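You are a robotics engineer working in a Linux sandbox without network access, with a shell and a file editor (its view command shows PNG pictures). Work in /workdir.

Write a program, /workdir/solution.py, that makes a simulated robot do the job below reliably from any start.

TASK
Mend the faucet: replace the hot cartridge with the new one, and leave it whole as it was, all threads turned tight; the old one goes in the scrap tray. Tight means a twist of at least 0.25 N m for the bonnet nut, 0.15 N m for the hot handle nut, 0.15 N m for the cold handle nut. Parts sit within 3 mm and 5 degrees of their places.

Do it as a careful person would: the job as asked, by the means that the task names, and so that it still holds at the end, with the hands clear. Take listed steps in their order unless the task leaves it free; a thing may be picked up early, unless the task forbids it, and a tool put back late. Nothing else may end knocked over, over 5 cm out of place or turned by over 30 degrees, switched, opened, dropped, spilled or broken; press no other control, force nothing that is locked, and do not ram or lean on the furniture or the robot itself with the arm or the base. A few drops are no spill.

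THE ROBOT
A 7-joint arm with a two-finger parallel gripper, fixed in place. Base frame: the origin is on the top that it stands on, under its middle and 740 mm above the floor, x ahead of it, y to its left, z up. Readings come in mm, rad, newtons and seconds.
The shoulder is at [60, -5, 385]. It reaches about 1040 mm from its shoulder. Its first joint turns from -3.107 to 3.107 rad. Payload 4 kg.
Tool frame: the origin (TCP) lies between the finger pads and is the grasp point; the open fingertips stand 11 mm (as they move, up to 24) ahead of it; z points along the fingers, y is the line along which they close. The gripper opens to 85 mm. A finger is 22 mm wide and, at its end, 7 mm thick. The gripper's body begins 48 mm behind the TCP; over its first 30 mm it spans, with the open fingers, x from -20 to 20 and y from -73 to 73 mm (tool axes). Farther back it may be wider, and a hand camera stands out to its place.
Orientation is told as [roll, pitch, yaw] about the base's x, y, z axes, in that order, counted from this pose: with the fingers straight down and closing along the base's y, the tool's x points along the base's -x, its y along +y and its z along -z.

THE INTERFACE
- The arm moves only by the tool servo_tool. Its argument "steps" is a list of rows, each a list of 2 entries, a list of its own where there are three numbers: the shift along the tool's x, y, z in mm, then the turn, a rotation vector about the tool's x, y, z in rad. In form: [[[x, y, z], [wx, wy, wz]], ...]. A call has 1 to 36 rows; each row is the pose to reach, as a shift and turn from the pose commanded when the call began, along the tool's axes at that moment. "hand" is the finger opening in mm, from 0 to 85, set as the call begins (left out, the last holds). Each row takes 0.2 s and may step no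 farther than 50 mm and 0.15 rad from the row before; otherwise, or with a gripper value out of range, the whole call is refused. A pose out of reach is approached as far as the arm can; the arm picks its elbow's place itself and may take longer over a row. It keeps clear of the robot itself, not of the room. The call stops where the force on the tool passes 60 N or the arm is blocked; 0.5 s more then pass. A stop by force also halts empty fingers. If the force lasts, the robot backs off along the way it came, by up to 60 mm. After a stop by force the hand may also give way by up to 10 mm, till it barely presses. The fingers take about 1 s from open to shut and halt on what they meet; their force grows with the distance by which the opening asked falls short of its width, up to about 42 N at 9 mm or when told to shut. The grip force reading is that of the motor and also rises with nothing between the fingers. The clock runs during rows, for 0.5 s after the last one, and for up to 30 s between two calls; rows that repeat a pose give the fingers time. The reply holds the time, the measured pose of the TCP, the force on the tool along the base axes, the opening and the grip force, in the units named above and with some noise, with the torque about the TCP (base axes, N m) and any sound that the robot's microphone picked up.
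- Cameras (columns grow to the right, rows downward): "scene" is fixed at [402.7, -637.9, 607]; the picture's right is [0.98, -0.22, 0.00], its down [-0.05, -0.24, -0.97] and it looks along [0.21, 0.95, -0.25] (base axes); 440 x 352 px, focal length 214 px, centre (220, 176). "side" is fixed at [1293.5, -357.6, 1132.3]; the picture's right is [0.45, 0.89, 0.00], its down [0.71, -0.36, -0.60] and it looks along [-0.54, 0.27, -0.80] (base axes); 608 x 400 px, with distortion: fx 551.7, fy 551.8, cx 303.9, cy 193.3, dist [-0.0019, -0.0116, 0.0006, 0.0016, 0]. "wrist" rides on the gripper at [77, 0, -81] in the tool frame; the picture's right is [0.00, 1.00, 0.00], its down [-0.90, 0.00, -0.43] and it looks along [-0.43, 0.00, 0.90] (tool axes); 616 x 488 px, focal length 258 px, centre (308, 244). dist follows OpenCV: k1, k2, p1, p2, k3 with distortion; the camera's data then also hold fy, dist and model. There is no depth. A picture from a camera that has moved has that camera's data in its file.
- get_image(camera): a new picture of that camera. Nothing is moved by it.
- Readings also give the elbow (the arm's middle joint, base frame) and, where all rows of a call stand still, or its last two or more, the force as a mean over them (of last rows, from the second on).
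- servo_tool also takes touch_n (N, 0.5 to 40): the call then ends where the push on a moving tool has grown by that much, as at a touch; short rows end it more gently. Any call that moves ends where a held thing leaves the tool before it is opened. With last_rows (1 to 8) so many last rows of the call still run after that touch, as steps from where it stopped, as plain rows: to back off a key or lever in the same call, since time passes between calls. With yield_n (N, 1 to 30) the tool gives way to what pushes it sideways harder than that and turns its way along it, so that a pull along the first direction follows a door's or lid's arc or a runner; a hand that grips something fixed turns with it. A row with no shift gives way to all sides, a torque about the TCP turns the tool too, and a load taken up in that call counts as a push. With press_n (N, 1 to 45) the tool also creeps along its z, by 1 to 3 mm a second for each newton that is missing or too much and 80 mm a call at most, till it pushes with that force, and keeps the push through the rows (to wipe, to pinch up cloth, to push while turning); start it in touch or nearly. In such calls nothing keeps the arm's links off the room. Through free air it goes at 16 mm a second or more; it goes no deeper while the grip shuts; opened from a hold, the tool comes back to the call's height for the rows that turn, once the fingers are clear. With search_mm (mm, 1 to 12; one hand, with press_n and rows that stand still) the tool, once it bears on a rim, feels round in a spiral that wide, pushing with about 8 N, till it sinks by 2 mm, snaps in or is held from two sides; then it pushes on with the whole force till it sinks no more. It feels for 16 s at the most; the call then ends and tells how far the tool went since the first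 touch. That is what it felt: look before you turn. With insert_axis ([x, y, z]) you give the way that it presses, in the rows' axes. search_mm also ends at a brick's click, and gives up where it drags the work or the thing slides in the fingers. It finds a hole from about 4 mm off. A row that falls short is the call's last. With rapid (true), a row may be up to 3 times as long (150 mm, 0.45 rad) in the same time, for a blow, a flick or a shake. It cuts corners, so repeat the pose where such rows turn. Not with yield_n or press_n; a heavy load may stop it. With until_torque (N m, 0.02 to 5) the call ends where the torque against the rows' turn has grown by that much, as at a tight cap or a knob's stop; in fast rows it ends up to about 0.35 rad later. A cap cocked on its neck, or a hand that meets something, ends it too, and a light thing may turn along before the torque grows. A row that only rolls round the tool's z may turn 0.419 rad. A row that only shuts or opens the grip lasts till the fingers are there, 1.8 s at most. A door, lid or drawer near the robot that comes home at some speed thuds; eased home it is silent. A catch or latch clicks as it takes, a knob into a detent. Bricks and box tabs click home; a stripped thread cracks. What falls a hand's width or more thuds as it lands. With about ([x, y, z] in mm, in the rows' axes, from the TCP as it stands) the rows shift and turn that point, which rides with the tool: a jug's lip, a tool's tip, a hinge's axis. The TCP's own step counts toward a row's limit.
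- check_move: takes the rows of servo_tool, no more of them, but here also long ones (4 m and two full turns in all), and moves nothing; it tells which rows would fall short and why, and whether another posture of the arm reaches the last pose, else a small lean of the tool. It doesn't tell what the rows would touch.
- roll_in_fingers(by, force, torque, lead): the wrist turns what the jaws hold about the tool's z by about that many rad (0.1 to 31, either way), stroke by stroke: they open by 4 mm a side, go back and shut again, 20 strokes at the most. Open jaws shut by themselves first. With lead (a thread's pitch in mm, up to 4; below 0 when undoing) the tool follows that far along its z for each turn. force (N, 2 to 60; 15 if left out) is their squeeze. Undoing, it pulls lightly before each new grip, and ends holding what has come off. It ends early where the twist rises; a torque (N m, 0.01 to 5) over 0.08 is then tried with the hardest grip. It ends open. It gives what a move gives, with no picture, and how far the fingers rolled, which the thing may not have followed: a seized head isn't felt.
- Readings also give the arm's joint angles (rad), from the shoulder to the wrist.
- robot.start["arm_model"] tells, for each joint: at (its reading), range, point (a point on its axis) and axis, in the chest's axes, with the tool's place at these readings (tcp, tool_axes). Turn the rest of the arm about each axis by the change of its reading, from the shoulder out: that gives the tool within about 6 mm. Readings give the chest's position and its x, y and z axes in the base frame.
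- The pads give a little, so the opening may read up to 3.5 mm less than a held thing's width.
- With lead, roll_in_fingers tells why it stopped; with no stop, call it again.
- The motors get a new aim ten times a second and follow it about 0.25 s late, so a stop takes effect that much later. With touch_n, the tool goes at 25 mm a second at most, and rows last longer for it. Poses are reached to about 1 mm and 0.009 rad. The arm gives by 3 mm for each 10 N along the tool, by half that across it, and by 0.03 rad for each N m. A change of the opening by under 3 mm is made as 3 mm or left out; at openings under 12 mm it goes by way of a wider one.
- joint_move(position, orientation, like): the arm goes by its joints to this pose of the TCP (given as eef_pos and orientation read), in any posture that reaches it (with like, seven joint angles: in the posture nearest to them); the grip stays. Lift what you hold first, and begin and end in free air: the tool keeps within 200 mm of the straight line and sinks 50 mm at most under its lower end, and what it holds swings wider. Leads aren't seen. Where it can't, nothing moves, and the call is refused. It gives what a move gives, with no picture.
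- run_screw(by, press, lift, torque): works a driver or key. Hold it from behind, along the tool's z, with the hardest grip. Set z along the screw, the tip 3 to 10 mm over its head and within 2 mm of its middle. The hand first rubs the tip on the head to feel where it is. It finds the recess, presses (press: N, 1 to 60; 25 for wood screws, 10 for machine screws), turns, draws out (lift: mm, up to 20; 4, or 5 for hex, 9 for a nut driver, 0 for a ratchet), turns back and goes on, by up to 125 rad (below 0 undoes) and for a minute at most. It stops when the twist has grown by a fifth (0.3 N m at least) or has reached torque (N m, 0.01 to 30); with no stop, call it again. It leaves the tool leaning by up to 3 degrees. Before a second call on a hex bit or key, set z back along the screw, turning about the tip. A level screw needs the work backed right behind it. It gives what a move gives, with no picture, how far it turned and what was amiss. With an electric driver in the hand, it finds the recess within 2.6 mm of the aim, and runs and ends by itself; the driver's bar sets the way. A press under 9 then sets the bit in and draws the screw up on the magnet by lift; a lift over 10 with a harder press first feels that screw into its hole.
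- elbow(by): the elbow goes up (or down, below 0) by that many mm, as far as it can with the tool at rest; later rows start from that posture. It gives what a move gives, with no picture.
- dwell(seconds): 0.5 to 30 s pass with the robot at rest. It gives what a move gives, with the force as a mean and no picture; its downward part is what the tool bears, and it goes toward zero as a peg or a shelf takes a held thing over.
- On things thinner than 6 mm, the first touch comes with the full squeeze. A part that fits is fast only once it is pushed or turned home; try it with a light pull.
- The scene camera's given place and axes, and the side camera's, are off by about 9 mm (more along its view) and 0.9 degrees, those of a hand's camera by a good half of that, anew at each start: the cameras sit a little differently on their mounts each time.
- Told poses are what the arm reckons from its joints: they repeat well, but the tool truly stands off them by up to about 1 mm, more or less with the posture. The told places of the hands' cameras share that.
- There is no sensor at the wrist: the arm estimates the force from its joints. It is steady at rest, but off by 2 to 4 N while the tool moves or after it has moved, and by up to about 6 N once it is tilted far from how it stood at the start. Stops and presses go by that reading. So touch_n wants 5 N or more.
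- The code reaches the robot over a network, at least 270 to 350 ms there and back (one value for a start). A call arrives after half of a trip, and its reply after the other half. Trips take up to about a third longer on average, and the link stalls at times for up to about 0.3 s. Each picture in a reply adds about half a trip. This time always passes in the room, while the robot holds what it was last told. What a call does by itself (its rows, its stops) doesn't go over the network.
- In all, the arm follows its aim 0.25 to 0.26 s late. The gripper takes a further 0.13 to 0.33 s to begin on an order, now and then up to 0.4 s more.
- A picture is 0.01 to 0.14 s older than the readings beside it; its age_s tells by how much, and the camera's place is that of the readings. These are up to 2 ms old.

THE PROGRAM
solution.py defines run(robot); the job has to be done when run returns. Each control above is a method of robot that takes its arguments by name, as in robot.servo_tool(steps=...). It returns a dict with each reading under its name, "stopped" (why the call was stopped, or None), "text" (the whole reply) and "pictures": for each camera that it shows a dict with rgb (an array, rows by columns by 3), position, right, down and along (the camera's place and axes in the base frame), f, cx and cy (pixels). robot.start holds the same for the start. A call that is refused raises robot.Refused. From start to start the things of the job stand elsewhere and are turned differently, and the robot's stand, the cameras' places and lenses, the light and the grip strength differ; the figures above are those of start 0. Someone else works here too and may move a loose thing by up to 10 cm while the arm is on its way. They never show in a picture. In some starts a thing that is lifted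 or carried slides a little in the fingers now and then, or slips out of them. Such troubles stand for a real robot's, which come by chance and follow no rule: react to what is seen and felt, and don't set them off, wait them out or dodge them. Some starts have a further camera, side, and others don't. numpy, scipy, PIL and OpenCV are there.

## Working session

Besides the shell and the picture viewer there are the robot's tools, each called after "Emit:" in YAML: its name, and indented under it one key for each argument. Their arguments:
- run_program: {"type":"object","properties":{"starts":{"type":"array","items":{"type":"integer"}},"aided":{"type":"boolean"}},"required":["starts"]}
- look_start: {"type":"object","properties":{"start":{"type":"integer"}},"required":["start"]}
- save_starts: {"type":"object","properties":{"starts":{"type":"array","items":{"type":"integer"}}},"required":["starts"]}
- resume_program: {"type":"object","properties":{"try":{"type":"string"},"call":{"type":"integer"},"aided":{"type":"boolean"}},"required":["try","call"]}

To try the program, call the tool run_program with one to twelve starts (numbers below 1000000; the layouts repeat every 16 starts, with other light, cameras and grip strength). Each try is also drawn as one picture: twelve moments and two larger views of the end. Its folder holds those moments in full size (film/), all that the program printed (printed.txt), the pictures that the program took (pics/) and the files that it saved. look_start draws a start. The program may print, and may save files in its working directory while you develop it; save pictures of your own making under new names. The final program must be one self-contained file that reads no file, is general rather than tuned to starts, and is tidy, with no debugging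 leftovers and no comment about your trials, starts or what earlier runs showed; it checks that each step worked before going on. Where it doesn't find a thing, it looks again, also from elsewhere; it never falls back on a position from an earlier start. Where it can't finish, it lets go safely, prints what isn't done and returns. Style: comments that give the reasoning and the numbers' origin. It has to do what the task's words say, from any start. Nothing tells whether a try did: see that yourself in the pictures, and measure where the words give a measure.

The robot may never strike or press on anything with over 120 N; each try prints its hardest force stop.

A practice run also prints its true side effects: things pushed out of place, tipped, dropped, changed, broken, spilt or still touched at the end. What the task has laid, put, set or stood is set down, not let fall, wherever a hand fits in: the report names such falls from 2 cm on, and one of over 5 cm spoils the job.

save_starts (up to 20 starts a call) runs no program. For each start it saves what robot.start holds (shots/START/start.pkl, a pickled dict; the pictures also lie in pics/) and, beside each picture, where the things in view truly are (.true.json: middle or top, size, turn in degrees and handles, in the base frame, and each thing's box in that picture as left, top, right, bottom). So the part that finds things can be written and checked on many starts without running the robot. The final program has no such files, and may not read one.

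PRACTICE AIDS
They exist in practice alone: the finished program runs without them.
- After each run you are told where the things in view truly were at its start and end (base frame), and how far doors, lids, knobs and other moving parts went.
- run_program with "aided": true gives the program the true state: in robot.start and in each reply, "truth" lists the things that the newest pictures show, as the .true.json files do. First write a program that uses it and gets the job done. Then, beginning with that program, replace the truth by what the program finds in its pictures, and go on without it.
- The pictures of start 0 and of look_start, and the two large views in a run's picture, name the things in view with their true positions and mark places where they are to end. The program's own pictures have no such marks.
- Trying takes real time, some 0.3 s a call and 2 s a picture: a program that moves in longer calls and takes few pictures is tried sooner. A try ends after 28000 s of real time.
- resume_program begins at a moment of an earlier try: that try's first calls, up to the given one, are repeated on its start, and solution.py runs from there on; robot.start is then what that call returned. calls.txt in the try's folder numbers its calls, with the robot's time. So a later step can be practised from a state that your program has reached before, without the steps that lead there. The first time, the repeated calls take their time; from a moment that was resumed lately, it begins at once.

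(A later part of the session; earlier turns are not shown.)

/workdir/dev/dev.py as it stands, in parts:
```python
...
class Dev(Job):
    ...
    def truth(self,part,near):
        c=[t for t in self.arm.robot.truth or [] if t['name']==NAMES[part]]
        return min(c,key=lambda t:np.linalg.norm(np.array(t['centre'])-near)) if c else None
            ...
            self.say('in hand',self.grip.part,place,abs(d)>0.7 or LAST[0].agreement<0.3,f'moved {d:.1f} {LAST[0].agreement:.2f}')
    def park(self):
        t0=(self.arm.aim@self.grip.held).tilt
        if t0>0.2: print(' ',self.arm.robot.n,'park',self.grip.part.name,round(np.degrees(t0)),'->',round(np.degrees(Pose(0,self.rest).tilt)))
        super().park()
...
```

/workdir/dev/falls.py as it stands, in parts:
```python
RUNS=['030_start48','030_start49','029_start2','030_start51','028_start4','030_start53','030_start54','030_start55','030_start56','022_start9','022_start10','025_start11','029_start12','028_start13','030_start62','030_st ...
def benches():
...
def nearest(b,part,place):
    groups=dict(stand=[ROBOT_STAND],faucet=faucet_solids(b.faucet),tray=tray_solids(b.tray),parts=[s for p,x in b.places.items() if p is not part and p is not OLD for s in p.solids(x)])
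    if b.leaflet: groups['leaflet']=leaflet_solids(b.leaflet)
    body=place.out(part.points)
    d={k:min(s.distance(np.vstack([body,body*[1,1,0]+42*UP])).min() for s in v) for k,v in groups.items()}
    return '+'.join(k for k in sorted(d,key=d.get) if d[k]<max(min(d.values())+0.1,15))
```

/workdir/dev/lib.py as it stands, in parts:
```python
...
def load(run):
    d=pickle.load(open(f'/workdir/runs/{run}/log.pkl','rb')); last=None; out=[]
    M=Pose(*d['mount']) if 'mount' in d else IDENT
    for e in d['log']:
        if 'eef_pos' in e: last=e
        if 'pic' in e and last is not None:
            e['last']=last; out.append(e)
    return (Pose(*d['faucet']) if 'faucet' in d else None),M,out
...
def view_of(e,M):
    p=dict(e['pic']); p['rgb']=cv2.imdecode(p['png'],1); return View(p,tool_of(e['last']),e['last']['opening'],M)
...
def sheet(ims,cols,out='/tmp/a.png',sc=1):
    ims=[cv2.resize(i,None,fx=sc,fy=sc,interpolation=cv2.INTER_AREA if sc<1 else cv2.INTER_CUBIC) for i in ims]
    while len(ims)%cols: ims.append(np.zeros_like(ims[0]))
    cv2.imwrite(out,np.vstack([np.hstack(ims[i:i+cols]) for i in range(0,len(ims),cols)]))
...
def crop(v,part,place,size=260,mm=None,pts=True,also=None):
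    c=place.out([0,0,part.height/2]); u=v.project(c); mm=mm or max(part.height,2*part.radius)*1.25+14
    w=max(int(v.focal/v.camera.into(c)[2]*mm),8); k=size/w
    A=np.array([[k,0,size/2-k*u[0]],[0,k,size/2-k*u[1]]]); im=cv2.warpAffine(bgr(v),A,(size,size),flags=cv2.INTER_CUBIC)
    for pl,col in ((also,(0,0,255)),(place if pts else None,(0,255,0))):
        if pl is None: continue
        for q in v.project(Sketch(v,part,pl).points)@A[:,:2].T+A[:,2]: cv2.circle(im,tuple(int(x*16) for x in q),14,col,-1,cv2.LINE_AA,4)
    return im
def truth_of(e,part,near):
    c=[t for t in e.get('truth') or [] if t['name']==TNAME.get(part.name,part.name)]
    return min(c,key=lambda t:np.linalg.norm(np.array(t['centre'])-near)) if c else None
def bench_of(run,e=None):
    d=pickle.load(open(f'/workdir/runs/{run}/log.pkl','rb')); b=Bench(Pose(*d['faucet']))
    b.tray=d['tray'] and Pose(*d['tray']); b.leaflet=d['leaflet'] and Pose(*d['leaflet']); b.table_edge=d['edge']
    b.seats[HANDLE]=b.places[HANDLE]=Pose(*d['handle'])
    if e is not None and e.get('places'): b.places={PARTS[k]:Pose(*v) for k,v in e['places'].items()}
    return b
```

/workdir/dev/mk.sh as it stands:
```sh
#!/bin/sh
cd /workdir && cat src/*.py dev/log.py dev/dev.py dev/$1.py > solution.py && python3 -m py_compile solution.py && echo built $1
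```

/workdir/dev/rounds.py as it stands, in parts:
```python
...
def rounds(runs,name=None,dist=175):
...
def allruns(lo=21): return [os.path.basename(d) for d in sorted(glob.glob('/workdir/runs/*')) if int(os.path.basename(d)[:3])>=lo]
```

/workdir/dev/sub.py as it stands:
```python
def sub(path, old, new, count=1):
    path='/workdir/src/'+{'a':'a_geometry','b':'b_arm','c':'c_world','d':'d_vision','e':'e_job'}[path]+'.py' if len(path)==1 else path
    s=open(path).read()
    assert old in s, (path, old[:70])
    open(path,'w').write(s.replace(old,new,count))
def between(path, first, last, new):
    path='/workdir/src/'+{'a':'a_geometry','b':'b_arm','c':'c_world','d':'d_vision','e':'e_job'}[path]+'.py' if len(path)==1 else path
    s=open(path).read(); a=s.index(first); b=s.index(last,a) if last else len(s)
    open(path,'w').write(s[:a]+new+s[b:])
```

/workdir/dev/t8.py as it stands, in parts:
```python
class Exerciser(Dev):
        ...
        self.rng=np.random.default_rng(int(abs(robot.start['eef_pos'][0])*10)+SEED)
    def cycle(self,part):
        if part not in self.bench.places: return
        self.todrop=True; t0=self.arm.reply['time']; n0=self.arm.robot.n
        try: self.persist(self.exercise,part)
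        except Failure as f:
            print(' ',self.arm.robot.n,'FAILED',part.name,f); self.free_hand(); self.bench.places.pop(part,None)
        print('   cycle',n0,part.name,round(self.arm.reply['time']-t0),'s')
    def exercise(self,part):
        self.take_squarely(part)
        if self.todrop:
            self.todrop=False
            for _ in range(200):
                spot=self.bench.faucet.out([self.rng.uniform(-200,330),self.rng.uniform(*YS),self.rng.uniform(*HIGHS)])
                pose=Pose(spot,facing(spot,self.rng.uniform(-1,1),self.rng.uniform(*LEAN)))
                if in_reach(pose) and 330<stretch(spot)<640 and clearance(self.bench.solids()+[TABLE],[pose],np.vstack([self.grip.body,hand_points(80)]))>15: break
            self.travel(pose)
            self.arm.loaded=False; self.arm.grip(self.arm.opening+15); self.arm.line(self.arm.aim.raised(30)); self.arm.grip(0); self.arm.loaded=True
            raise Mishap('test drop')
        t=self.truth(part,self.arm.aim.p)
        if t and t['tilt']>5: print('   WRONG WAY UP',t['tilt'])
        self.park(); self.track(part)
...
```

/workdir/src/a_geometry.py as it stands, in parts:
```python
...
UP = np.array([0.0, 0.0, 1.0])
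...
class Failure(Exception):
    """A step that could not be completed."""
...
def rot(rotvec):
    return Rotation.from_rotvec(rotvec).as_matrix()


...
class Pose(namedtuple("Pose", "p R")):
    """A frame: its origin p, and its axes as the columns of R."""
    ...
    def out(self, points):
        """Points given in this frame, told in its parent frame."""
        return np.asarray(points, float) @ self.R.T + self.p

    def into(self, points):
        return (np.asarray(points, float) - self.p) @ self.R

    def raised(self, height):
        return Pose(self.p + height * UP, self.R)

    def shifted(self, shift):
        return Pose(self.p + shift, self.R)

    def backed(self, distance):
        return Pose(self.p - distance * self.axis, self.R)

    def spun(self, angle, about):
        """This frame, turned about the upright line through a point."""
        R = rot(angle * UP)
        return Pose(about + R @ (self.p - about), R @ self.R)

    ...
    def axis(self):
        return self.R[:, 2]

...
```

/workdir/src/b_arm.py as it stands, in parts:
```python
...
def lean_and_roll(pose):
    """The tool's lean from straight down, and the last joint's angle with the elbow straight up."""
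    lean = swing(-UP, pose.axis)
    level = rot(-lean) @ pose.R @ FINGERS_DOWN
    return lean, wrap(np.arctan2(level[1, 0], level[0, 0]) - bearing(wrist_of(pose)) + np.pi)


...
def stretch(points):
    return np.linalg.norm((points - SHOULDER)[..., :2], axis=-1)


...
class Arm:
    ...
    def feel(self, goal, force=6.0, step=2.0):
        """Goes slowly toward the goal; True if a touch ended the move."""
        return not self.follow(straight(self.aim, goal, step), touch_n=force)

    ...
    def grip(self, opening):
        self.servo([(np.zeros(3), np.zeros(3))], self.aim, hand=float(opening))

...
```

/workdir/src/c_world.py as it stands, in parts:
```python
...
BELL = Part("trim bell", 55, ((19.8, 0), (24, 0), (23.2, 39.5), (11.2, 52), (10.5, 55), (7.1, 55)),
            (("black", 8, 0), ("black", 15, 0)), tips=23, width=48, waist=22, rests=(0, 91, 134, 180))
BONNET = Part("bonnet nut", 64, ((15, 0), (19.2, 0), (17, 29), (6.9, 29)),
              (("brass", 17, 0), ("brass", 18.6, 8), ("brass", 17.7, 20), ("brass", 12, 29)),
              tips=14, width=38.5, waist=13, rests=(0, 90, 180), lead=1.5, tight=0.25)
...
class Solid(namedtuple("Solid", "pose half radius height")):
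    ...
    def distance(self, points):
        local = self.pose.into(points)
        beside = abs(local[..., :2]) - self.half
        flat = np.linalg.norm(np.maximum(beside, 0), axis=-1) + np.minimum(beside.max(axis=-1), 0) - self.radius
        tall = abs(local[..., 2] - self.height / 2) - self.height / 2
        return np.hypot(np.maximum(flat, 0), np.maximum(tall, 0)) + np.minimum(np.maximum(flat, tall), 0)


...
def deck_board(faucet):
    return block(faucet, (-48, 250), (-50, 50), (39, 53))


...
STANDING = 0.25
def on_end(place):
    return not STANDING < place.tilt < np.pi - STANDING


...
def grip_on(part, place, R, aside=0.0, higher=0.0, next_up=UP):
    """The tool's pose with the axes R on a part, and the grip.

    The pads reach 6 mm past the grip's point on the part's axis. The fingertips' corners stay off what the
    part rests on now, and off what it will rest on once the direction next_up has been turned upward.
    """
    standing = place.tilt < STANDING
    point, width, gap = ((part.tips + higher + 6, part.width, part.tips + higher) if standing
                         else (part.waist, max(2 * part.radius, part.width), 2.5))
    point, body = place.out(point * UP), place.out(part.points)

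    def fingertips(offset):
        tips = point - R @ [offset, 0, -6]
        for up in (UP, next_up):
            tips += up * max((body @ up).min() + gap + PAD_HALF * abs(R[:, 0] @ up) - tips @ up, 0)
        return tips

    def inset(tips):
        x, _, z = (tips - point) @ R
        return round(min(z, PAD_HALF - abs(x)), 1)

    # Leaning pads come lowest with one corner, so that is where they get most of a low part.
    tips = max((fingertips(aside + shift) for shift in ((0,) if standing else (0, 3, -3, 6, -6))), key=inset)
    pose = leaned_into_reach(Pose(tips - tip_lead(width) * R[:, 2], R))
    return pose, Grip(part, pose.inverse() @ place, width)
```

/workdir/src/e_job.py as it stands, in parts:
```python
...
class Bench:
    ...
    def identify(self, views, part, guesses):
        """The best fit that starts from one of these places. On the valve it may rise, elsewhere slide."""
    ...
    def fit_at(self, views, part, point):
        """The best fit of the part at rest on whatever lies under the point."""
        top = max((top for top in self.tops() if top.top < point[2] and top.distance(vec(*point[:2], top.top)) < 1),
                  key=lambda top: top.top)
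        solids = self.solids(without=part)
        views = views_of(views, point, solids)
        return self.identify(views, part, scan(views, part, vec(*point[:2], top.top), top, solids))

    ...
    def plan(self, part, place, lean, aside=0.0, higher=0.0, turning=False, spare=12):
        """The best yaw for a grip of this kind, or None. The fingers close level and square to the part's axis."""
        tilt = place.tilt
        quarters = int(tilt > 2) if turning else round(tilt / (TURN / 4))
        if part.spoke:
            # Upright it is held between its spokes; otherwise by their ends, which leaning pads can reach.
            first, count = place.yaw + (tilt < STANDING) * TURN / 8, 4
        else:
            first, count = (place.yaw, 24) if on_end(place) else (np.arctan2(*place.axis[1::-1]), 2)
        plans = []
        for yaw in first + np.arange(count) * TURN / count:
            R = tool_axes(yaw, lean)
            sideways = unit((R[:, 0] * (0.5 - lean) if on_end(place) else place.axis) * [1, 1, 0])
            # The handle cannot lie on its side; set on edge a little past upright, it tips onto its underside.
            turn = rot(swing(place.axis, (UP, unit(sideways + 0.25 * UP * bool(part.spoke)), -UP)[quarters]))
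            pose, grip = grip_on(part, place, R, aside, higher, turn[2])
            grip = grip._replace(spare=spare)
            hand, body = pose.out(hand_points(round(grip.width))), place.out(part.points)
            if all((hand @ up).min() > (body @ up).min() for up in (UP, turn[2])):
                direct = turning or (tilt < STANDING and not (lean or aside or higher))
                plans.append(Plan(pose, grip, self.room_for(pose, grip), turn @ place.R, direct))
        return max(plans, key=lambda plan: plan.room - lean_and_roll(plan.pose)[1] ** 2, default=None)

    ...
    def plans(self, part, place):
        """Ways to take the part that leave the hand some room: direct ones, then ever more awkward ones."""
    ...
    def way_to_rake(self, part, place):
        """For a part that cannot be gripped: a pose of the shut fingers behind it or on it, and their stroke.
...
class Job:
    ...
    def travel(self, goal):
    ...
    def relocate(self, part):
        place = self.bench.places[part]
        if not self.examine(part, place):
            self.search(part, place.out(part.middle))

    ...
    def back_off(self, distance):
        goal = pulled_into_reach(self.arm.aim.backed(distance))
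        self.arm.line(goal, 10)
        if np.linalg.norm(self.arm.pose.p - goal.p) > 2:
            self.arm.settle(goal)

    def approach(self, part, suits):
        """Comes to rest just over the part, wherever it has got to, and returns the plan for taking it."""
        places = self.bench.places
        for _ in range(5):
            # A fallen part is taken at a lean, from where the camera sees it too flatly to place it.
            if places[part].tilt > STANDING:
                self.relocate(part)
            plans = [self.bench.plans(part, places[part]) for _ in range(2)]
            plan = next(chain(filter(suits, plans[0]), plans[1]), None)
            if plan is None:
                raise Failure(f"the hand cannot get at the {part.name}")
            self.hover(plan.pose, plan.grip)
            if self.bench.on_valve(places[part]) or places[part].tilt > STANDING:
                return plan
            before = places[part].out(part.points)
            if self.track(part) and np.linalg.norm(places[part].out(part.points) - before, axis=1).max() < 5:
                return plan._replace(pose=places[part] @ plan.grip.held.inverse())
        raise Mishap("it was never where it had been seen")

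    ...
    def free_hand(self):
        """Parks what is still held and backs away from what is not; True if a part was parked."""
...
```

```bash
cd /workdir && python3 - <<'E'
exec(open('dev/sub.py').read())
sub('c','''    point, width, gap = ((part.tips + higher + 6, part.width, part.tips + higher) if standing
                         else (part.waist, max(2 * part.radius, part.width), 2.5))
''','''    if standing:
        point, width, gap = part.tips + higher + 6, part.width, part.tips + higher
    elif abs(R[:, 1] @ place.axis) > 0.9:
        point, width, gap = part.height / 2, part.height, 2.5
    else:
        point, width, gap = part.waist, max(2 * part.radius, part.width), 2.5
''')
sub('e','''            first, count = (place.yaw, 24) if on_end(place) else (np.arctan2(*place.axis[1::-1]), 2)
''','''            # A short part that lies can also be moved by its two faces.
            sides = 4 if part.height < 30 and abs(place.axis[2]) < 0.1 and not turning else 2
            first, count = (place.yaw, 24) if on_end(place) else (np.arctan2(*place.axis[1::-1]), sides)
''')
sub('e','''            if plan is None:
                raise Failure(f"the hand cannot get at the {part.name}")
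''','''            if plan is None:
                self.rake(part)
                continue
''')
sub('e','''        for _ in range(5):
            # A fallen part''','''        for _ in range(8):
            # A fallen part''')
sub('e','''    def approach(self''','''    def rake(self, part):
        """Draws a part some way out of its corner with the shut fingers."""
        way = self.bench.way_to_rake(part, self.bench.places[part])
        if way is None:
            raise Failure(f"the hand cannot get at the {part.name}")
        pose, stroke = way
        self.arm.grip(0)
        self.travel(pose.backed(30))
        self.arm.feel(pose.raised(-2), 6)
        self.arm.feel(self.arm.aim.shifted(stroke), 20, 4)
        self.back_off(30)
        self.bench.places[part] = self.bench.places[part].shifted(stroke / 2)
        if self.bench.places[part].tilt < STANDING:
            self.relocate(part)

    def approach(self''')
E
dev/py <<'E'
exec(open('/workdir/dev/falls.py').read())
import time,collections
B=benches(); cases=pickle.load(open('/tmp/cases.pkl','rb')); C=collections.Counter(); t=time.time()
for k,name,pl,ok in cases:
    if ok: continue
    b=B[k]; part=PARTS[name]; place=Pose(*pl); hist=[]; p0=place
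    under=deck_board(b.faucet).distance(place.out(part.middle)*[1,1,0]+45*UP)
    if part is BELL and under<20: continue
    for it in range(6):
        plan=next(b.plans(part,place),None)
        if plan: break
        w=b.way_to_rake(part,place)
        if not w: break
        L=np.linalg.norm(w[1]); hist.append((round((L-14)/2),round(np.linalg.norm(lean_and_roll(w[0])[0]),1)))
        place=place.shifted(w[1]/2)
    C[('ok' if plan else 'under' if under<0 else 'no'),len(hist)]+=1
    if not plan or len(hist)>2: print(k,name,round(np.degrees(place.tilt)),np.round(b.faucet.into(p0.out(part.middle))[:2]),nearest(b,part,p0),round(under),round(stretch(p0.p)),[(a,float(c)) for a,c in hist],bool(plan))
print(sorted(C.items()),time.time()-t)
E
```

```text
1 new cartridge 90 [143. -50.] faucet 0 582 [] False
2 new cartridge 90 [184. -55.] faucet 5 486 [] False
13 cross handle 0 [ 5. 50.] faucet 0 445 [] False
1 trim bell 90 [14. 98.] parts 48 375 [(0, 0.0)] False
3 handle nut 90 [ 8. 57.] faucet 7 354 [] False
4 new cartridge 90 [220. -63.] faucet 13 538 [] False
7 trim bell 90 [64. 71.] faucet 21 328 [(23, 0.4), (23, 0.0)] False
15 new cartridge 90 [114. -48.] faucet -2 433 [] False
4 new cartridge 90 [ 147. -103.] faucet 53 637 [(6, 0.7)] False
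5 new cartridge 90 [955. -62.] tray 705 1235 [] False
13 cross handle 0 [21. 66.] faucet 16 461 [] False
11 handle nut 90 [-150.   54.] stand 102 264 [] False
4 new cartridge 90 [ 86. -51.] faucet 1 592 [] False
10 bonnet nut 90 [  2. -50.] faucet 0 263 [] False
8 trim bell 90 [-33.  77.] parts+faucet 27 287 [(0, 0.0)] False
10 new cartridge 90 [106. -88.] faucet 38 395 [] False
11 new cartridge 90 [ 17. -66.] faucet 16 464 [] False
15 handle nut 90 [62. 57.] faucet 7 407 [] False
0 handle nut 180 [27. 42.] faucet -6 424 [] False
12 cross handle 0 [11. 54.] faucet 4 412 [] False
11 new cartridge 90 [ 84. -92.] faucet 42 502 [(13, 1.0)] False
3 handle nut 90 [68. 39.] faucet -6 419 [] False
5 handle nut 90 [18. 65.] faucet 15 307 [] False
10 new cartridge 90 [230. -66.] faucet 16 446 [(0, 0.0), (6, 0.0), (0, 0.0)] True
1 cross handle 0 [65. 65.] faucet+parts 15 456 [] False
5 handle nut 0 [58. 48.] faucet -2 349 [] False
6 handle nut 180 [26. 34.] faucet -6 324 [] False
11 bonnet nut 0 [45. 65.] faucet+parts 15 462 [] False
12 new cartridge 90 [407. -28.] tray 157 792 [(23, 0.4), (23, 0.4), (23, 0.4)] True
2 new cartridge 90 [182. -44.] faucet -6 492 [] False
5 bonnet nut 180 [13. 50.] faucet 0 305 [] False
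5 cross handle 0 [60. 67.] faucet 17 354 [] False
7 handle nut 0 [-16. -57.] faucet+parts 7 320 [] False
1 handle nut 90 [59. 16.] faucet -6 459 [] False
4 handle nut 180 [14. 41.] faucet -6 667 [] False
11 new cartridge 90 [ 63. -45.] faucet -5 508 [] False
0 new cartridge 90 [189.  72.] faucet 22 620 [] False
9 cross handle 0 [20. 65.] faucet+parts 15 380 [] False
10 cross handle 0 [40. 60.] faucet 10 283 [] False
10 new cartridge 90 [249. -41.] faucet -1 529 [] False
11 new cartridge 90 [112. -74.] faucet 24 490 [] False
15 bonnet nut 0 [ 38. -45.] faucet -5 381 [] False
4 new cartridge 90 [116. -46.] faucet -4 642 [] False
11 bonnet nut 90 [100.  59.] faucet 9 526 [] False
15 handle nut 90 [-44.  62.] faucet 12 302 [] False
10 trim bell 90 [32. 72.] faucet 22 305 [(0, 0.0)] False
1 new cartridge 90 [256. -54.] faucet 7 696 [(6, 0.0), (23, 0.0), (13, 0.0)] True
10 cross handle 0 [20. 57.] faucet 7 264 [] False
11 new cartridge 90 [ 74. -31.] faucet -6 450 [] False
4 cross handle 0 [-7. 65.] faucet+parts 15 683 [] False
6 bonnet nut 90 [ -7. -62.] faucet 12 289 [] False
13 bonnet nut 90 [64. 25.] faucet -6 515 [] False
1 bonnet nut 90 [26. 49.] faucet -1 409 [] False
6 handle nut 90 [76. 32.] faucet -6 370 [] False
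15 new cartridge 90 [263. -71.] faucet 24 604 [] False
[(('no', 0), 29), (('no', 1), 5), (('no', 2), 1), (('ok', 0), 23), (('ok', 1), 35), (('ok', 2), 10), (('ok', 3), 3), (('under', 0), 17)] 180.17751789093018
```

```bash
cd /workdir && dev/py <<'E'
for f in sorted(glob.glob('runs/*/log.pkl')):
    if f[5:8]<'017' or f[5:8]=='029': continue
    d=pickle.load(open(f,'rb')); L=d['log']
    if 'faucet' not in d: continue
    F=Pose(*d['faucet'])
    for i,e in enumerate(L):
        test=e.get('args',{}).get('hand')==0.0 and 'travel' in e['stack'][:3]
        if 'left the tool' in e.get('text','') or test:
            prev=next(x for x in L[i-1::-1] if x.get('truth') and 'eef_pos' in x)
            cand=[t for t in prev['truth'] if t['name'] in ('hot handle nut','cross handle','trim bell','bonnet nut','hot cartridge','new cartridge')]
            t=min(cand,key=lambda t:np.linalg.norm(np.array(t['centre'])-prev['eef_pos']))
            name=t['name']; end=None
            for x in L[i+3:i+40]:
                c=[t for t in x.get('truth') or [] if t['name']==name and np.linalg.norm(F.into(t['centre'])[:2]-[202,0])>10]
                if c and 'pic' in x: end=c[0]
                if 'close_on' in x['stack'][:3]: break
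            print(f[5:-8],e['n'],'TEST' if test else 'slip',name,'/'.join(e['stack'][2:6]),np.round(F.into(e['eef_pos'])),'->',end and (np.round(F.into(end['centre'])),end['tilt']))
E
```

```text
018_start10 328 slip trim bell glide/<lambda>/carry/pick_up [-25. 191.  98.] -> (array([-28., 186.,  28.]), 0)
018_start11 457 slip hot handle nut glide/<lambda>/carry/pick_up [-145.  -47.   93.] -> (array([-146.,  -53.,    7.]), 0)
018_start4 149 slip bonnet nut glide/travel/<lambda>/carry [200. 131. 159.] -> None
020_start5 153 slip cross handle feel/set_down/park/take_off [ 98. 133.  38.] -> (array([ 98., 134.,   7.]), 0)
021_start0 70 TEST cross handle travel/set_down/park/park [  6.  41. 182.] -> (array([ -0.,   0., 121.]), 0)
021_start0 95 TEST hot cartridge travel/set_down/park/park [-25.  85. 172.] -> None
021_start0 120 TEST hot cartridge travel/set_down/park/park [-34. 119. 117.] -> None
021_start0 173 TEST hot cartridge travel/set_down/park/park [-35. 108. 179.] -> None
021_start0 199 TEST hot cartridge travel/look_from/scrap/persist [191.  16. 252.] -> (array([131., 165.,  14.]), 86)
021_start0 246 TEST cross handle travel/put_on/put_on/fit [210.  31. 261.] -> (array([163., 129.,   7.]), 180)
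021_start6 67 TEST cross handle travel/set_down/park/park [  8.  84. 173.] -> (array([ -0.,  -0., 121.]), 0)
021_start6 92 TEST trim bell travel/set_down/park/park [-23.  85. 173.] -> None
021_start6 117 TEST trim bell travel/set_down/park/park [ 39.  69. 205.] -> None
021_start7 70 TEST cross handle travel/set_down/park/park [-36. -37. 181.] -> (array([  0.,   0., 121.]), 0)
021_start7 109 TEST cross handle travel/set_down/park/park [202. 102. 226.] -> (array([220., 105.,   7.]), 0)
021_start7 134 TEST cross handle travel/set_down/park/park [ 88.  74. 189.] -> (array([220., 105.,   7.]), 0)
022_start10 134 slip bonnet nut glide/lift_off/take/take_off [  0.  -0. 186.] -> (array([-0., -0., 84.]), 0)
022_start4 146 slip hot handle nut glide/travel/look_from/over_tray [ -8.  -1. 252.] -> (array([  4., 118.,   7.]), 0)
028_start20 87 slip cross handle glide/travel/set_down/park [ 95. 117. 203.] -> (array([319.,  99.,   7.]), 0)
028_start20 261 slip bonnet nut glide/travel/put_on/put_on [ 34. 191. 153.] -> (array([ 18., 189.,  15.]), 0)
028_start20 442 slip cross handle glide/travel/put_on/put_on [160.  90. 209.] -> None
028_start4 342 slip hot handle nut glide/travel/put_on/put_on [  5. 115. 198.] -> (array([  8., 148.,   7.]), 180)
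030_start49 84 slip hot handle nut glide/travel/set_down/park [  6. 116. 119.] -> (array([-20., 127.,   7.]), 0)
030_start49 155 slip trim bell glide/travel/set_down/park [ 65. 115. 119.] -> (array([ 10., 214.,  24.]), 90)
030_start51 270 slip trim bell glide/travel/put_on/put_on [ 95. 131. 196.] -> (array([-49., 183.,  24.]), 90)
030_start54 90 slip cross handle feel/set_down/park/park [-70. 117.  42.] -> (array([-70., 116.,   7.]), 0)
030_start63 242 slip bonnet nut glide/travel/put_on/put_on [  7. -75. 219.] -> (array([ -51., -103.,   19.]), 90)
```

```bash
cd /workdir && cat dev/rounds.py; dev/py <<'E'
F,M,E=load('030_start63')
ims=[]
for n in (257,263,280,286,329,335,352,358):
    i=[k for k,e in enumerate(E) if e['n']==n][0]; es=E[i-2:i+1]; views=[view_of(e,M) for e in es]
    b=bench_of('030_start63',es[-1]); b.places.pop(BONNET,None)
    t=truth_of(es[-1],BONNET,0)
    fit=b.fit_at(views,BONNET,np.array(t['centre']))
    flip=fit.place.spun(np.pi,fit.place.out(BONNET.middle)); f2=b.identify(views,BONNET,[flip])
    print(n,t['yaw'],round(np.degrees(np.arctan2(*fit.place.axis[1::-1]))),np.round(fit[1:],2),np.round(f2[1:],2), np.round(fit.place.out(BONNET.middle)-t['centre'],1))
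    if n in (257,280,329,352): ims+= [crop(v,BONNET,fit.place,pts=p) for v in views for p in (False,True)]
sheet(ims,6)
E
```

```text
exec(open('/workdir/dev/lib.py').read())
def rounds(runs,name=None,dist=175):
    for run in runs:
        try: F,M,E=load(run)
        except Exception: continue
        for i,e in enumerate(E):
            if 'round' in e and e['round'][2]==dist and (name is None or e['round'][0]==name):
                part=PARTS[e['round'][0]]; es=[x for x in E[max(i-2,0):i+1] if x['n']>e['n']-12]
                b=bench_of(run,e); b.places.pop(part,None)
                ts=[t for t in (truth_of(x,part,e['round'][1]) for x in es) if t]
                yield run,e['n'],part,b,[view_of(x,M) for x in es],np.array(e['round'][1]),(ts[-1] if ts else None)
def allruns(lo=21): return [os.path.basename(d) for d in sorted(glob.glob('/workdir/runs/*')) if int(os.path.basename(d)[:3])>=lo]
257 48.0 139 [350.68   0.59   1.  ] [278.12   0.5    1.  ] [-0.  -0.5  0.2]
263 48.0 139 [356.38   0.59   1.  ] [282.5    0.51   1.  ] [-0.1 -0.5  0.2]
280 20.0 110 [388.14   0.61   1.  ] [299.2    0.49   1.  ] [-0.4 -0.6 -0.8]
286 20.0 110 [358.88   0.63   1.  ] [305.4    0.54   1.  ] [-0.4 -0.6 -0.8]
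329 150.0 60 [365.88   0.59   1.  ] [266.3    0.43   1.  ] [-0.1 -0.4 -0.8]
335 150.0 60 [357.98   0.58   1.  ] [266.95   0.43   1.  ] [-0.  -0.5 -0.8]
352 166.0 75 [347.89   0.59   1.  ] [251.2    0.43   1.  ] [-0.5 -0.6 -0.8]
358 166.0 75 [345.15   0.58   1.  ] [249.31   0.42   1.  ] [-0.4 -0.5 -0.8]
```

View /tmp/a.png

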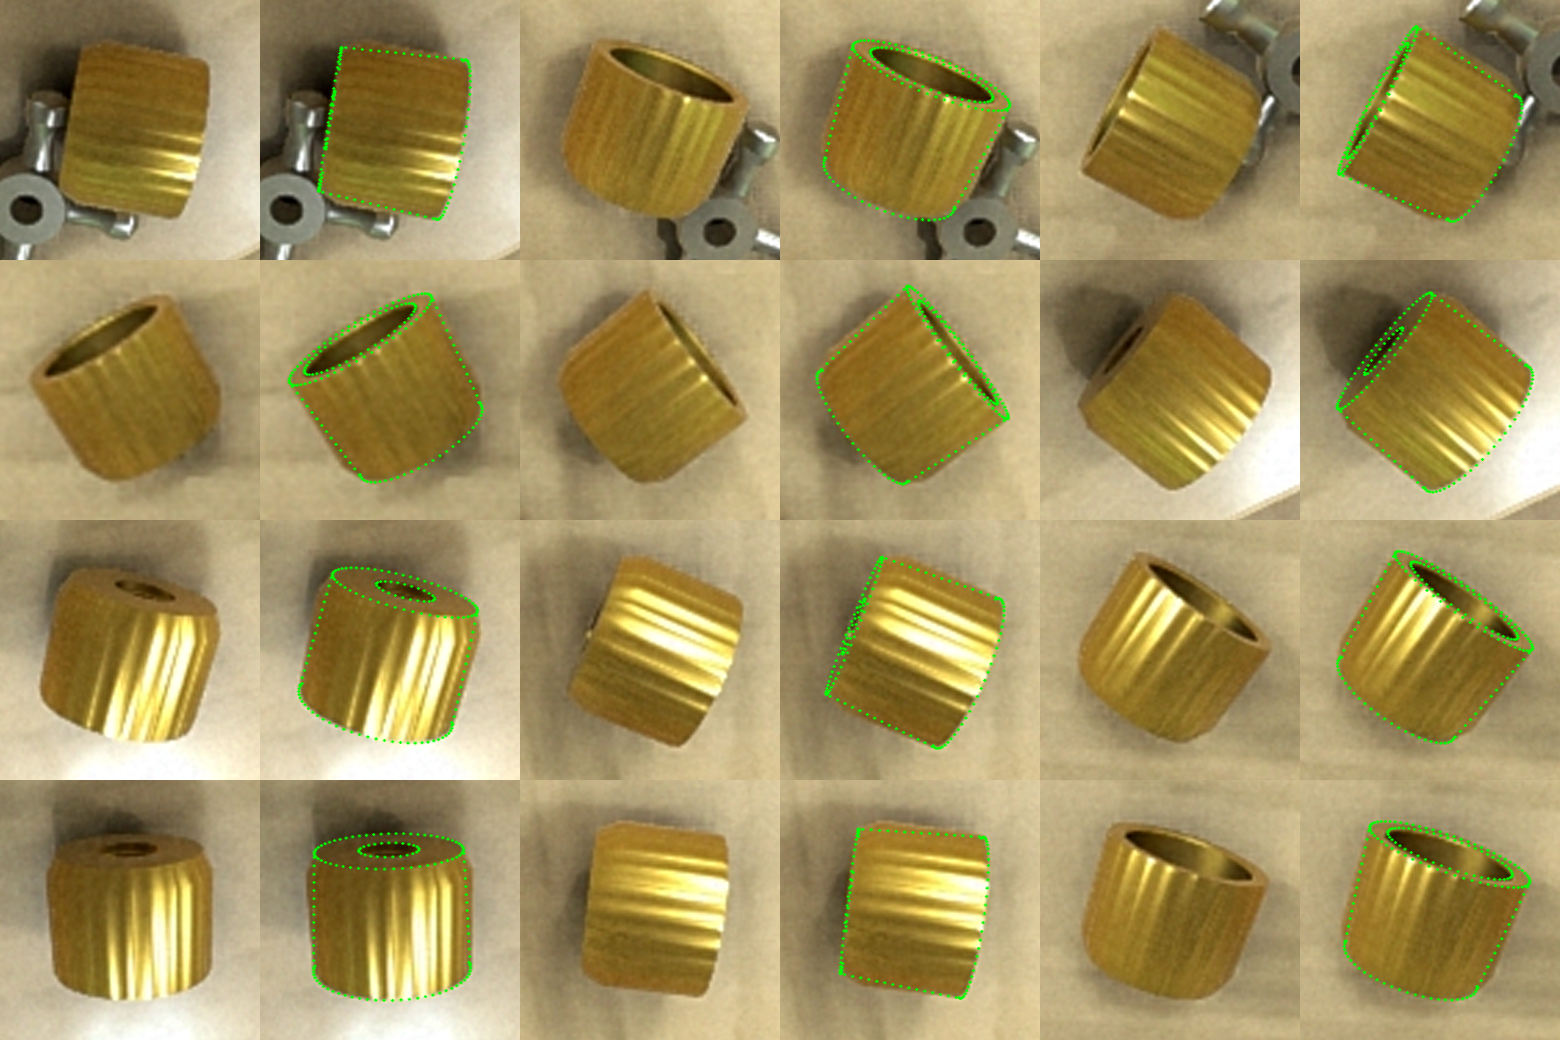

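```bash
cd /workdir && dev/py <<'E'
exec(open('/workdir/dev/rounds.py').read())
R=[r for r in rounds([x for x in allruns(21) if x!='029_start2'],'bonnet nut') if r[6]]
print(len(R))
fits=[b.fit_at(views,BONNET,p) for run,n,part,b,views,p,t in R]
for prof in [((15,0),(19.2,0),(17,29),(6.9,29)),((15,0),(19.2,0),(19.2,25),(17,29),(6.9,29)),((15,0),(19,0),(19,25),(17,29),(6.9,29)),((15,0),(19,0),(19,26.5),(17,29),(6.9,29)),((15.5,0),(19,0),(19,24),(17,29),(6.9,29)),((15.5,0),(18.7,0),(18.7,25),(17,29),(6.9,29)),((16,0),(19,0),(19,25),(16.5,29),(6.9,29))]:
    P=replace(BONNET,profile=prof,paints=(("brass",17,0),("brass",19,8),("brass",19,20),("brass",12,29)) if len(prof)>4 else BONNET.paints); out=[]
    for (run,n,part,b,views,p,t),f in zip(R,fits):
        g=b.identify(views,P,[f.place]); fl=b.identify(views,P,[f.place@Pose(2*P.middle,rot([np.pi,0,0]))])
        out.append((g.score,g.agreement,g.score-fl.score,np.linalg.norm(g.place.out(P.middle)-t['centre'])))
    out=np.array(out); print(prof,np.round(out.mean(0),2),np.round(out.min(0),2))
E
```

```text
19
((15, 0), (19.2, 0), (17, 29), (6.9, 29)) [366.93   0.59 127.68   2.57] [-7.761e+01  2.000e-02  1.425e+01  5.200e-01]
((15, 0), (19.2, 0), (19.2, 25), (17, 29), (6.9, 29)) [381.21   0.54 128.93   2.49] [-99.39  -0.     3.2    0.53]
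((15, 0), (19, 0), (19, 25), (17, 29), (6.9, 29)) [386.91   0.55 130.22   2.44] [-1.0202e+02 -2.0000e-02  1.4300e+00  5.4000e-01]
((15, 0), (19, 0), (19, 26.5), (17, 29), (6.9, 29)) [386.12   0.55 118.75   2.39] [-9.294e+01 -1.000e-02  1.123e+01  5.400e-01]
((15.5, 0), (19, 0), (19, 24), (17, 29), (6.9, 29)) [394.15   0.56 132.1    2.81] [-33.01   0.13  55.55   0.54]
((15.5, 0), (18.7, 0), (18.7, 25), (17, 29), (6.9, 29)) [393.25   0.56 124.44   2.52] [-9.669e+01 -1.000e-02  8.370e+00  5.400e-01]
((16, 0), (19, 0), (19, 25), (16.5, 29), (6.9, 29)) [391.29   0.55 124.51   2.46] [-9.484e+01 -1.000e-02  1.728e+01  5.000e-01]
```

```bash
cd /workdir && python3 - <<'E'
exec(open('dev/sub.py').read())
sub('c','((15, 0), (19.2, 0), (17, 29), (6.9, 29)),','((15.5, 0), (19, 0), (19, 24.5), (17, 29), (6.9, 29)),')
sub('c','("brass", 18.6, 8), ("brass", 17.7, 20)','("brass", 19, 8), ("brass", 19, 20)')
s=open('dev/t8.py').read()
s=s.replace("self.free_hand(); self.bench.places.pop(part,None)","self.free_hand(); self.dead.add(part)")
s=s.replace("if part not in self.bench.places: return","if part not in self.bench.places or part in self.dead: return")
s=s.replace('    def cycle(','    dead=set()\n    def cycle(')
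s=s.replace("    def exercise(self,part):\n","""    def exercise(self,part):
        if not self.todrop and RAKES and getattr(self,'torake',0):
            self.torake=0
            for _ in range(RAKES):
                real=self.bench.openness
                self.bench.openness=lambda part,p: real(part,p)*0+(-1 if len(p)==1 else self.rng.uniform(10,100,len(p))*(real(part,p)>40))
                try: self.rake(part)
                except Mishap: raise
                except Failure: pass
                finally: del self.bench.openness
                if self.bench.places[part].tilt>STANDING: self.relocate(part)
""")
s=s.replace("            self.todrop=False\n","            self.todrop=False; self.torake=1\n")
s=s.replace("SEED=0;","SEED=1; RAKES=2;")
open('dev/t8.py','w').write(s)
s=open('dev/dev.py').read()
s=s.replace("    def park(self):","""    def rake(self,part):
        place=self.bench.places[part]; t=self.truth(part,place.p); real=self.bench.way_to_rake; got=[]
        self.bench.way_to_rake=lambda *a: got.append(real(*a)) or got[0]
        try: super().rake(part)
        finally:
            del self.bench.way_to_rake
            if got and got[0] and t:
                L=np.linalg.norm(got[0][1]); u=self.truth(part,place.p); d=np.array(u['centre'])-t['centre'] if u else np.zeros(3)
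                print(' ',self.arm.robot.n,'rake',part.name,t['tilt'],'behind',round((L-14)/2),'across',round(abs(place.axis@got[0][1]/L),1),'lean',round(np.linalg.norm(lean_and_roll(got[0][0])[0]),1),'gain',round(d@got[0][1]/L),'of',round(np.linalg.norm(d)))
    def park(self):""")
open('dev/dev.py','w').write(s)
E
dev/mk.sh t8
```

```text
built t8
```

Emit:
run_program:
  starts: [0,12]
  aided: true

```text
start 0: the program ran to its end; ended at 900 s after 386 calls; force stops 0; side effects: none; picture: runs/031_start0/film.png
truly, at the start (base frame, mm): new cartridge middle [747.0, 84.0, 40.0], turned 94.0 degrees; trim bell middle [449.0, 40.0, 83.0], turned 0.0 degrees; cross handle middle [449.0, 40.0, 121.0], turned 0.0 degrees; trim bell middle [651.0, 40.0, 83.0], turned 0.0 degrees; cross handle middle [651.0, 40.0, 121.0], turned 0.0 degrees; hot handle nut middle [449.0, 40.0, 135.0], turned 0.0 degrees; cold handle nut middle [651.0, 40.0, 135.0], turned 0.0 degrees; scrap tray inside top [894.0, 72.0, 4.0], turned 15.0 degrees
truly, at the end (base frame, mm): new cartridge middle [747.0, 84.0, 40.0], turned 94.0 degrees; trim bell middle [583.0, 164.0, 28.0], turned 20.0 degrees; cross handle middle [341.0, 144.0, 7.0], turned 0.0 degrees; trim bell middle [651.0, 40.0, 83.0], turned 0.0 degrees; cross handle middle [651.0, 40.0, 121.0], turned 0.0 degrees; bonnet nut middle [445.0, 196.0, 20.0], turned 105.0 degrees; hot handle nut middle [484.0, 233.0, 7.0], turned -160.0 degrees; cold handle nut middle [651.0, 40.0, 135.0], turned 0.0 degrees; hot cartridge middle [449.0, 40.0, 96.0], turned 0.0 degrees; scrap tray inside top [894.0, 72.0, 4.0], turned 15.0 degrees; leaflet middle [370.0, 375.0, 133.0], turned 15.0 degrees
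handle nut: test drop
  185 examine handle nut off [-1.0, 1.0, -0.0] t 180 vs 180 0.42 186
  190 rake handle nut 180 behind 7 across 0.0 lean 0.0 gain 13 of 13
  196 examine handle nut off [-1.0, 1.0, -0.0] t 180 vs 180 0.42 183
  202 rake handle nut 180 behind 25 across 0.0 lean 0.0 gain 64 of 64
  208 examine handle nut off [0.0, 1.0, -0.0] t 180 vs 180 0.35 132
  214 examine handle nut off [-0.0, 0.0, -0.0] t 180 vs 180 0.40 176
  220 park handle nut 180 -> 90
  233 examine handle nut off [-1.0, -1.0, 1.0] t 90 vs 90 0.40 183
  239 examine handle nut off [-1.0, -1.0, 1.0] t 90 vs 90 0.39 180
  245 park handle nut 90 -> 0
  257 examine handle nut off [-1.0, 0.0, 0.0] t 0 vs 0 0.45 326
   cycle 158 handle nut 279 s
bonnet nut: test drop
  299 examine bonnet nut off [-1.0, -0.0, 0.0] t 180 vs 180 0.62 453
  304 rake bonnet nut 180 behind 19 across 0.0 lean 0.0 gain 3 of 3
  310 examine bonnet nut off [-0.0, 0.0, 0.0] t 180 vs 180 0.69 515
  315 rake bonnet nut 180 behind 19 across 0.0 lean 0.0 gain 2 of 2
  321 examine bonnet nut off [-0.0, -0.0, 0.0] t 180 vs 180 0.65 485
  327 examine bonnet nut off [-0.0, -0.0, 0.0] t 180 vs 180 0.63 452
  334 park bonnet nut 180 -> 90
bonnet nut: the arm was stopped in free air: out of reach
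bonnet nut: the arm was stopped in free air: out of reach
bonnet nut: the arm was stopped in free air: out of reach
bonnet nut: the arm was stopped in free air: out of reach
bonnet nut: the arm was stopped in free air: out of reach
bonnet nut: the arm was stopped in free air: out of reach
bonnet nut: the arm was stopped in free air: out of reach
bonnet nut: the arm was stopped in free air: out of reach
bonnet nut: the arm was stopped in free air: out of reach
bonnet nut: the arm was stopped in free air: out of reach
bonnet nut: the arm was stopped in free air: out of reach
  381 FAILED bonnet nut twelve attempts went wrong
Stopped: the arm was stopped in free air: out of reach. Not done: x, x, x, x, x, x, x, x, x.
calls 386 cpu 62

start 12: the program ran to its end; ended at 6082 s after 2523 calls; force stops 0; side effects: none; picture: runs/031_start12/film.png
truly, at the start (base frame, mm): new cartridge middle [807.0, 15.0, 40.0], turned -129.0 degrees; trim bell middle [449.0, 40.0, 83.0], turned 0.0 degrees; cross handle middle [449.0, 40.0, 121.0], turned 0.0 degrees; trim bell middle [651.0, 40.0, 83.0], turned 0.0 degrees; cross handle middle [651.0, 40.0, 121.0], turned 0.0 degrees; hot handle nut middle [449.0, 40.0, 135.0], turned 0.0 degrees; cold handle nut middle [651.0, 40.0, 135.0], turned 0.0 degrees; scrap tray inside top [872.0, 134.0, 4.0], turned -25.0 degrees
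truly, at the end (base frame, mm): 
0 0.51 308
  2175 examine cross handle [575.0, 172.0, 7.0] t 180 0.51 307
  2181 park cross handle 180 -> 180
  2192 examine cross handle off [-1.0, -0.0, -0.0] t 180 vs 180 0.50 302
  2198 examine cross handle off [-1.0, -1.0, 0.0] t 180 vs 180 0.51 311
  2204 park cross handle 180 -> 180
  2215 examine cross handle off [-1.0, -1.0, -0.0] t 180 vs 180 0.49 295
  2221 examine cross handle off [-1.0, -1.0, -0.0] t 180 vs 180 0.50 300
  2227 park cross handle 180 -> 180
  2238 examine cross handle [575.0, 172.0, 7.0] t 180 0.49 291
  2244 examine cross handle [575.0, 172.0, 7.0] t 180 0.50 302
  2250 park cross handle 180 -> 180
  2261 examine cross handle [575.0, 172.0, 7.0] t 180 0.51 306
  2267 examine cross handle [575.0, 172.0, 7.0] t 180 0.50 304
  2273 park cross handle 180 -> 180
  2284 examine cross handle [575.0, 172.0, 7.0] t 180 0.52 317
  2290 examine cross handle [575.0, 172.0, 7.0] t 180 0.51 313
  2296 park cross handle 180 -> 180
  2307 examine cross handle off [0.0, -0.0, -0.0] t 180 vs 180 0.49 297
cross handle: it could not be gripped squarely
  2307 FAILED cross handle twelve attempts went wrong
   cycle 579 cross handle 4031 s
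new cartridge: test drop
  2337 examine new cartridge off [-1.0, -1.0, -0.0] t 90 vs 90 0.53 481
  2343 examine new cartridge off [-1.0, -1.0, -0.0] t 90 vs 90 0.54 490
  2349 examine new cartridge off [-1.0, -1.0, -0.0] t 90 vs 90 0.54 493
  2355 examine new cartridge off [-1.0, -1.0, -0.0] t 90 vs 90 0.53 479
  2360 rake new cartridge 90 behind 13 across 0.9 lean 0.0 gain 5 of 5
  2366 examine new cartridge off [-2.0, -0.0, -0.0] t 90 vs 90 0.51 468
  2371 rake new cartridge 90 behind 6 across 0.9 lean 0.0 gain 15 of 15
  2377 examine new cartridge off [-2.0, -1.0, -0.0] t 90 vs 90 0.53 487
  2383 park new cartridge 90 -> 90
  2395 examine new cartridge off [-0.0, 1.0, -0.0] t 90 vs 90 0.55 503
  2401 examine new cartridge off [-0.0, 1.0, -0.0] t 90 vs 90 0.55 497
  2407 park new cartridge 90 -> 0
  2419 examine new cartridge off [-0.0, -0.0, 1.0] t 0 vs 0 0.57 420
   cycle 2309 new cartridge 322 s
trim bell: test drop
  2460 examine trim bell [744.0, 217.0, 24.0] t 91 0.48 321
  2471 examine trim bell [694.0, 190.0, 24.0] t 91 0.53 378
  2482 examine trim bell [710.0, 161.0, 24.0] t 91 0.52 378
  2488 examine trim bell [710.0, 161.0, 24.0] t 91 0.50 352
  2495 park trim bell 91 -> 0
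  2507 examine trim bell [726.0, -68.0, 28.0] t 0 0.59 583
   cycle 2433 trim bell 241 s
The faucet is mended.
calls 2523 cpu 766
```

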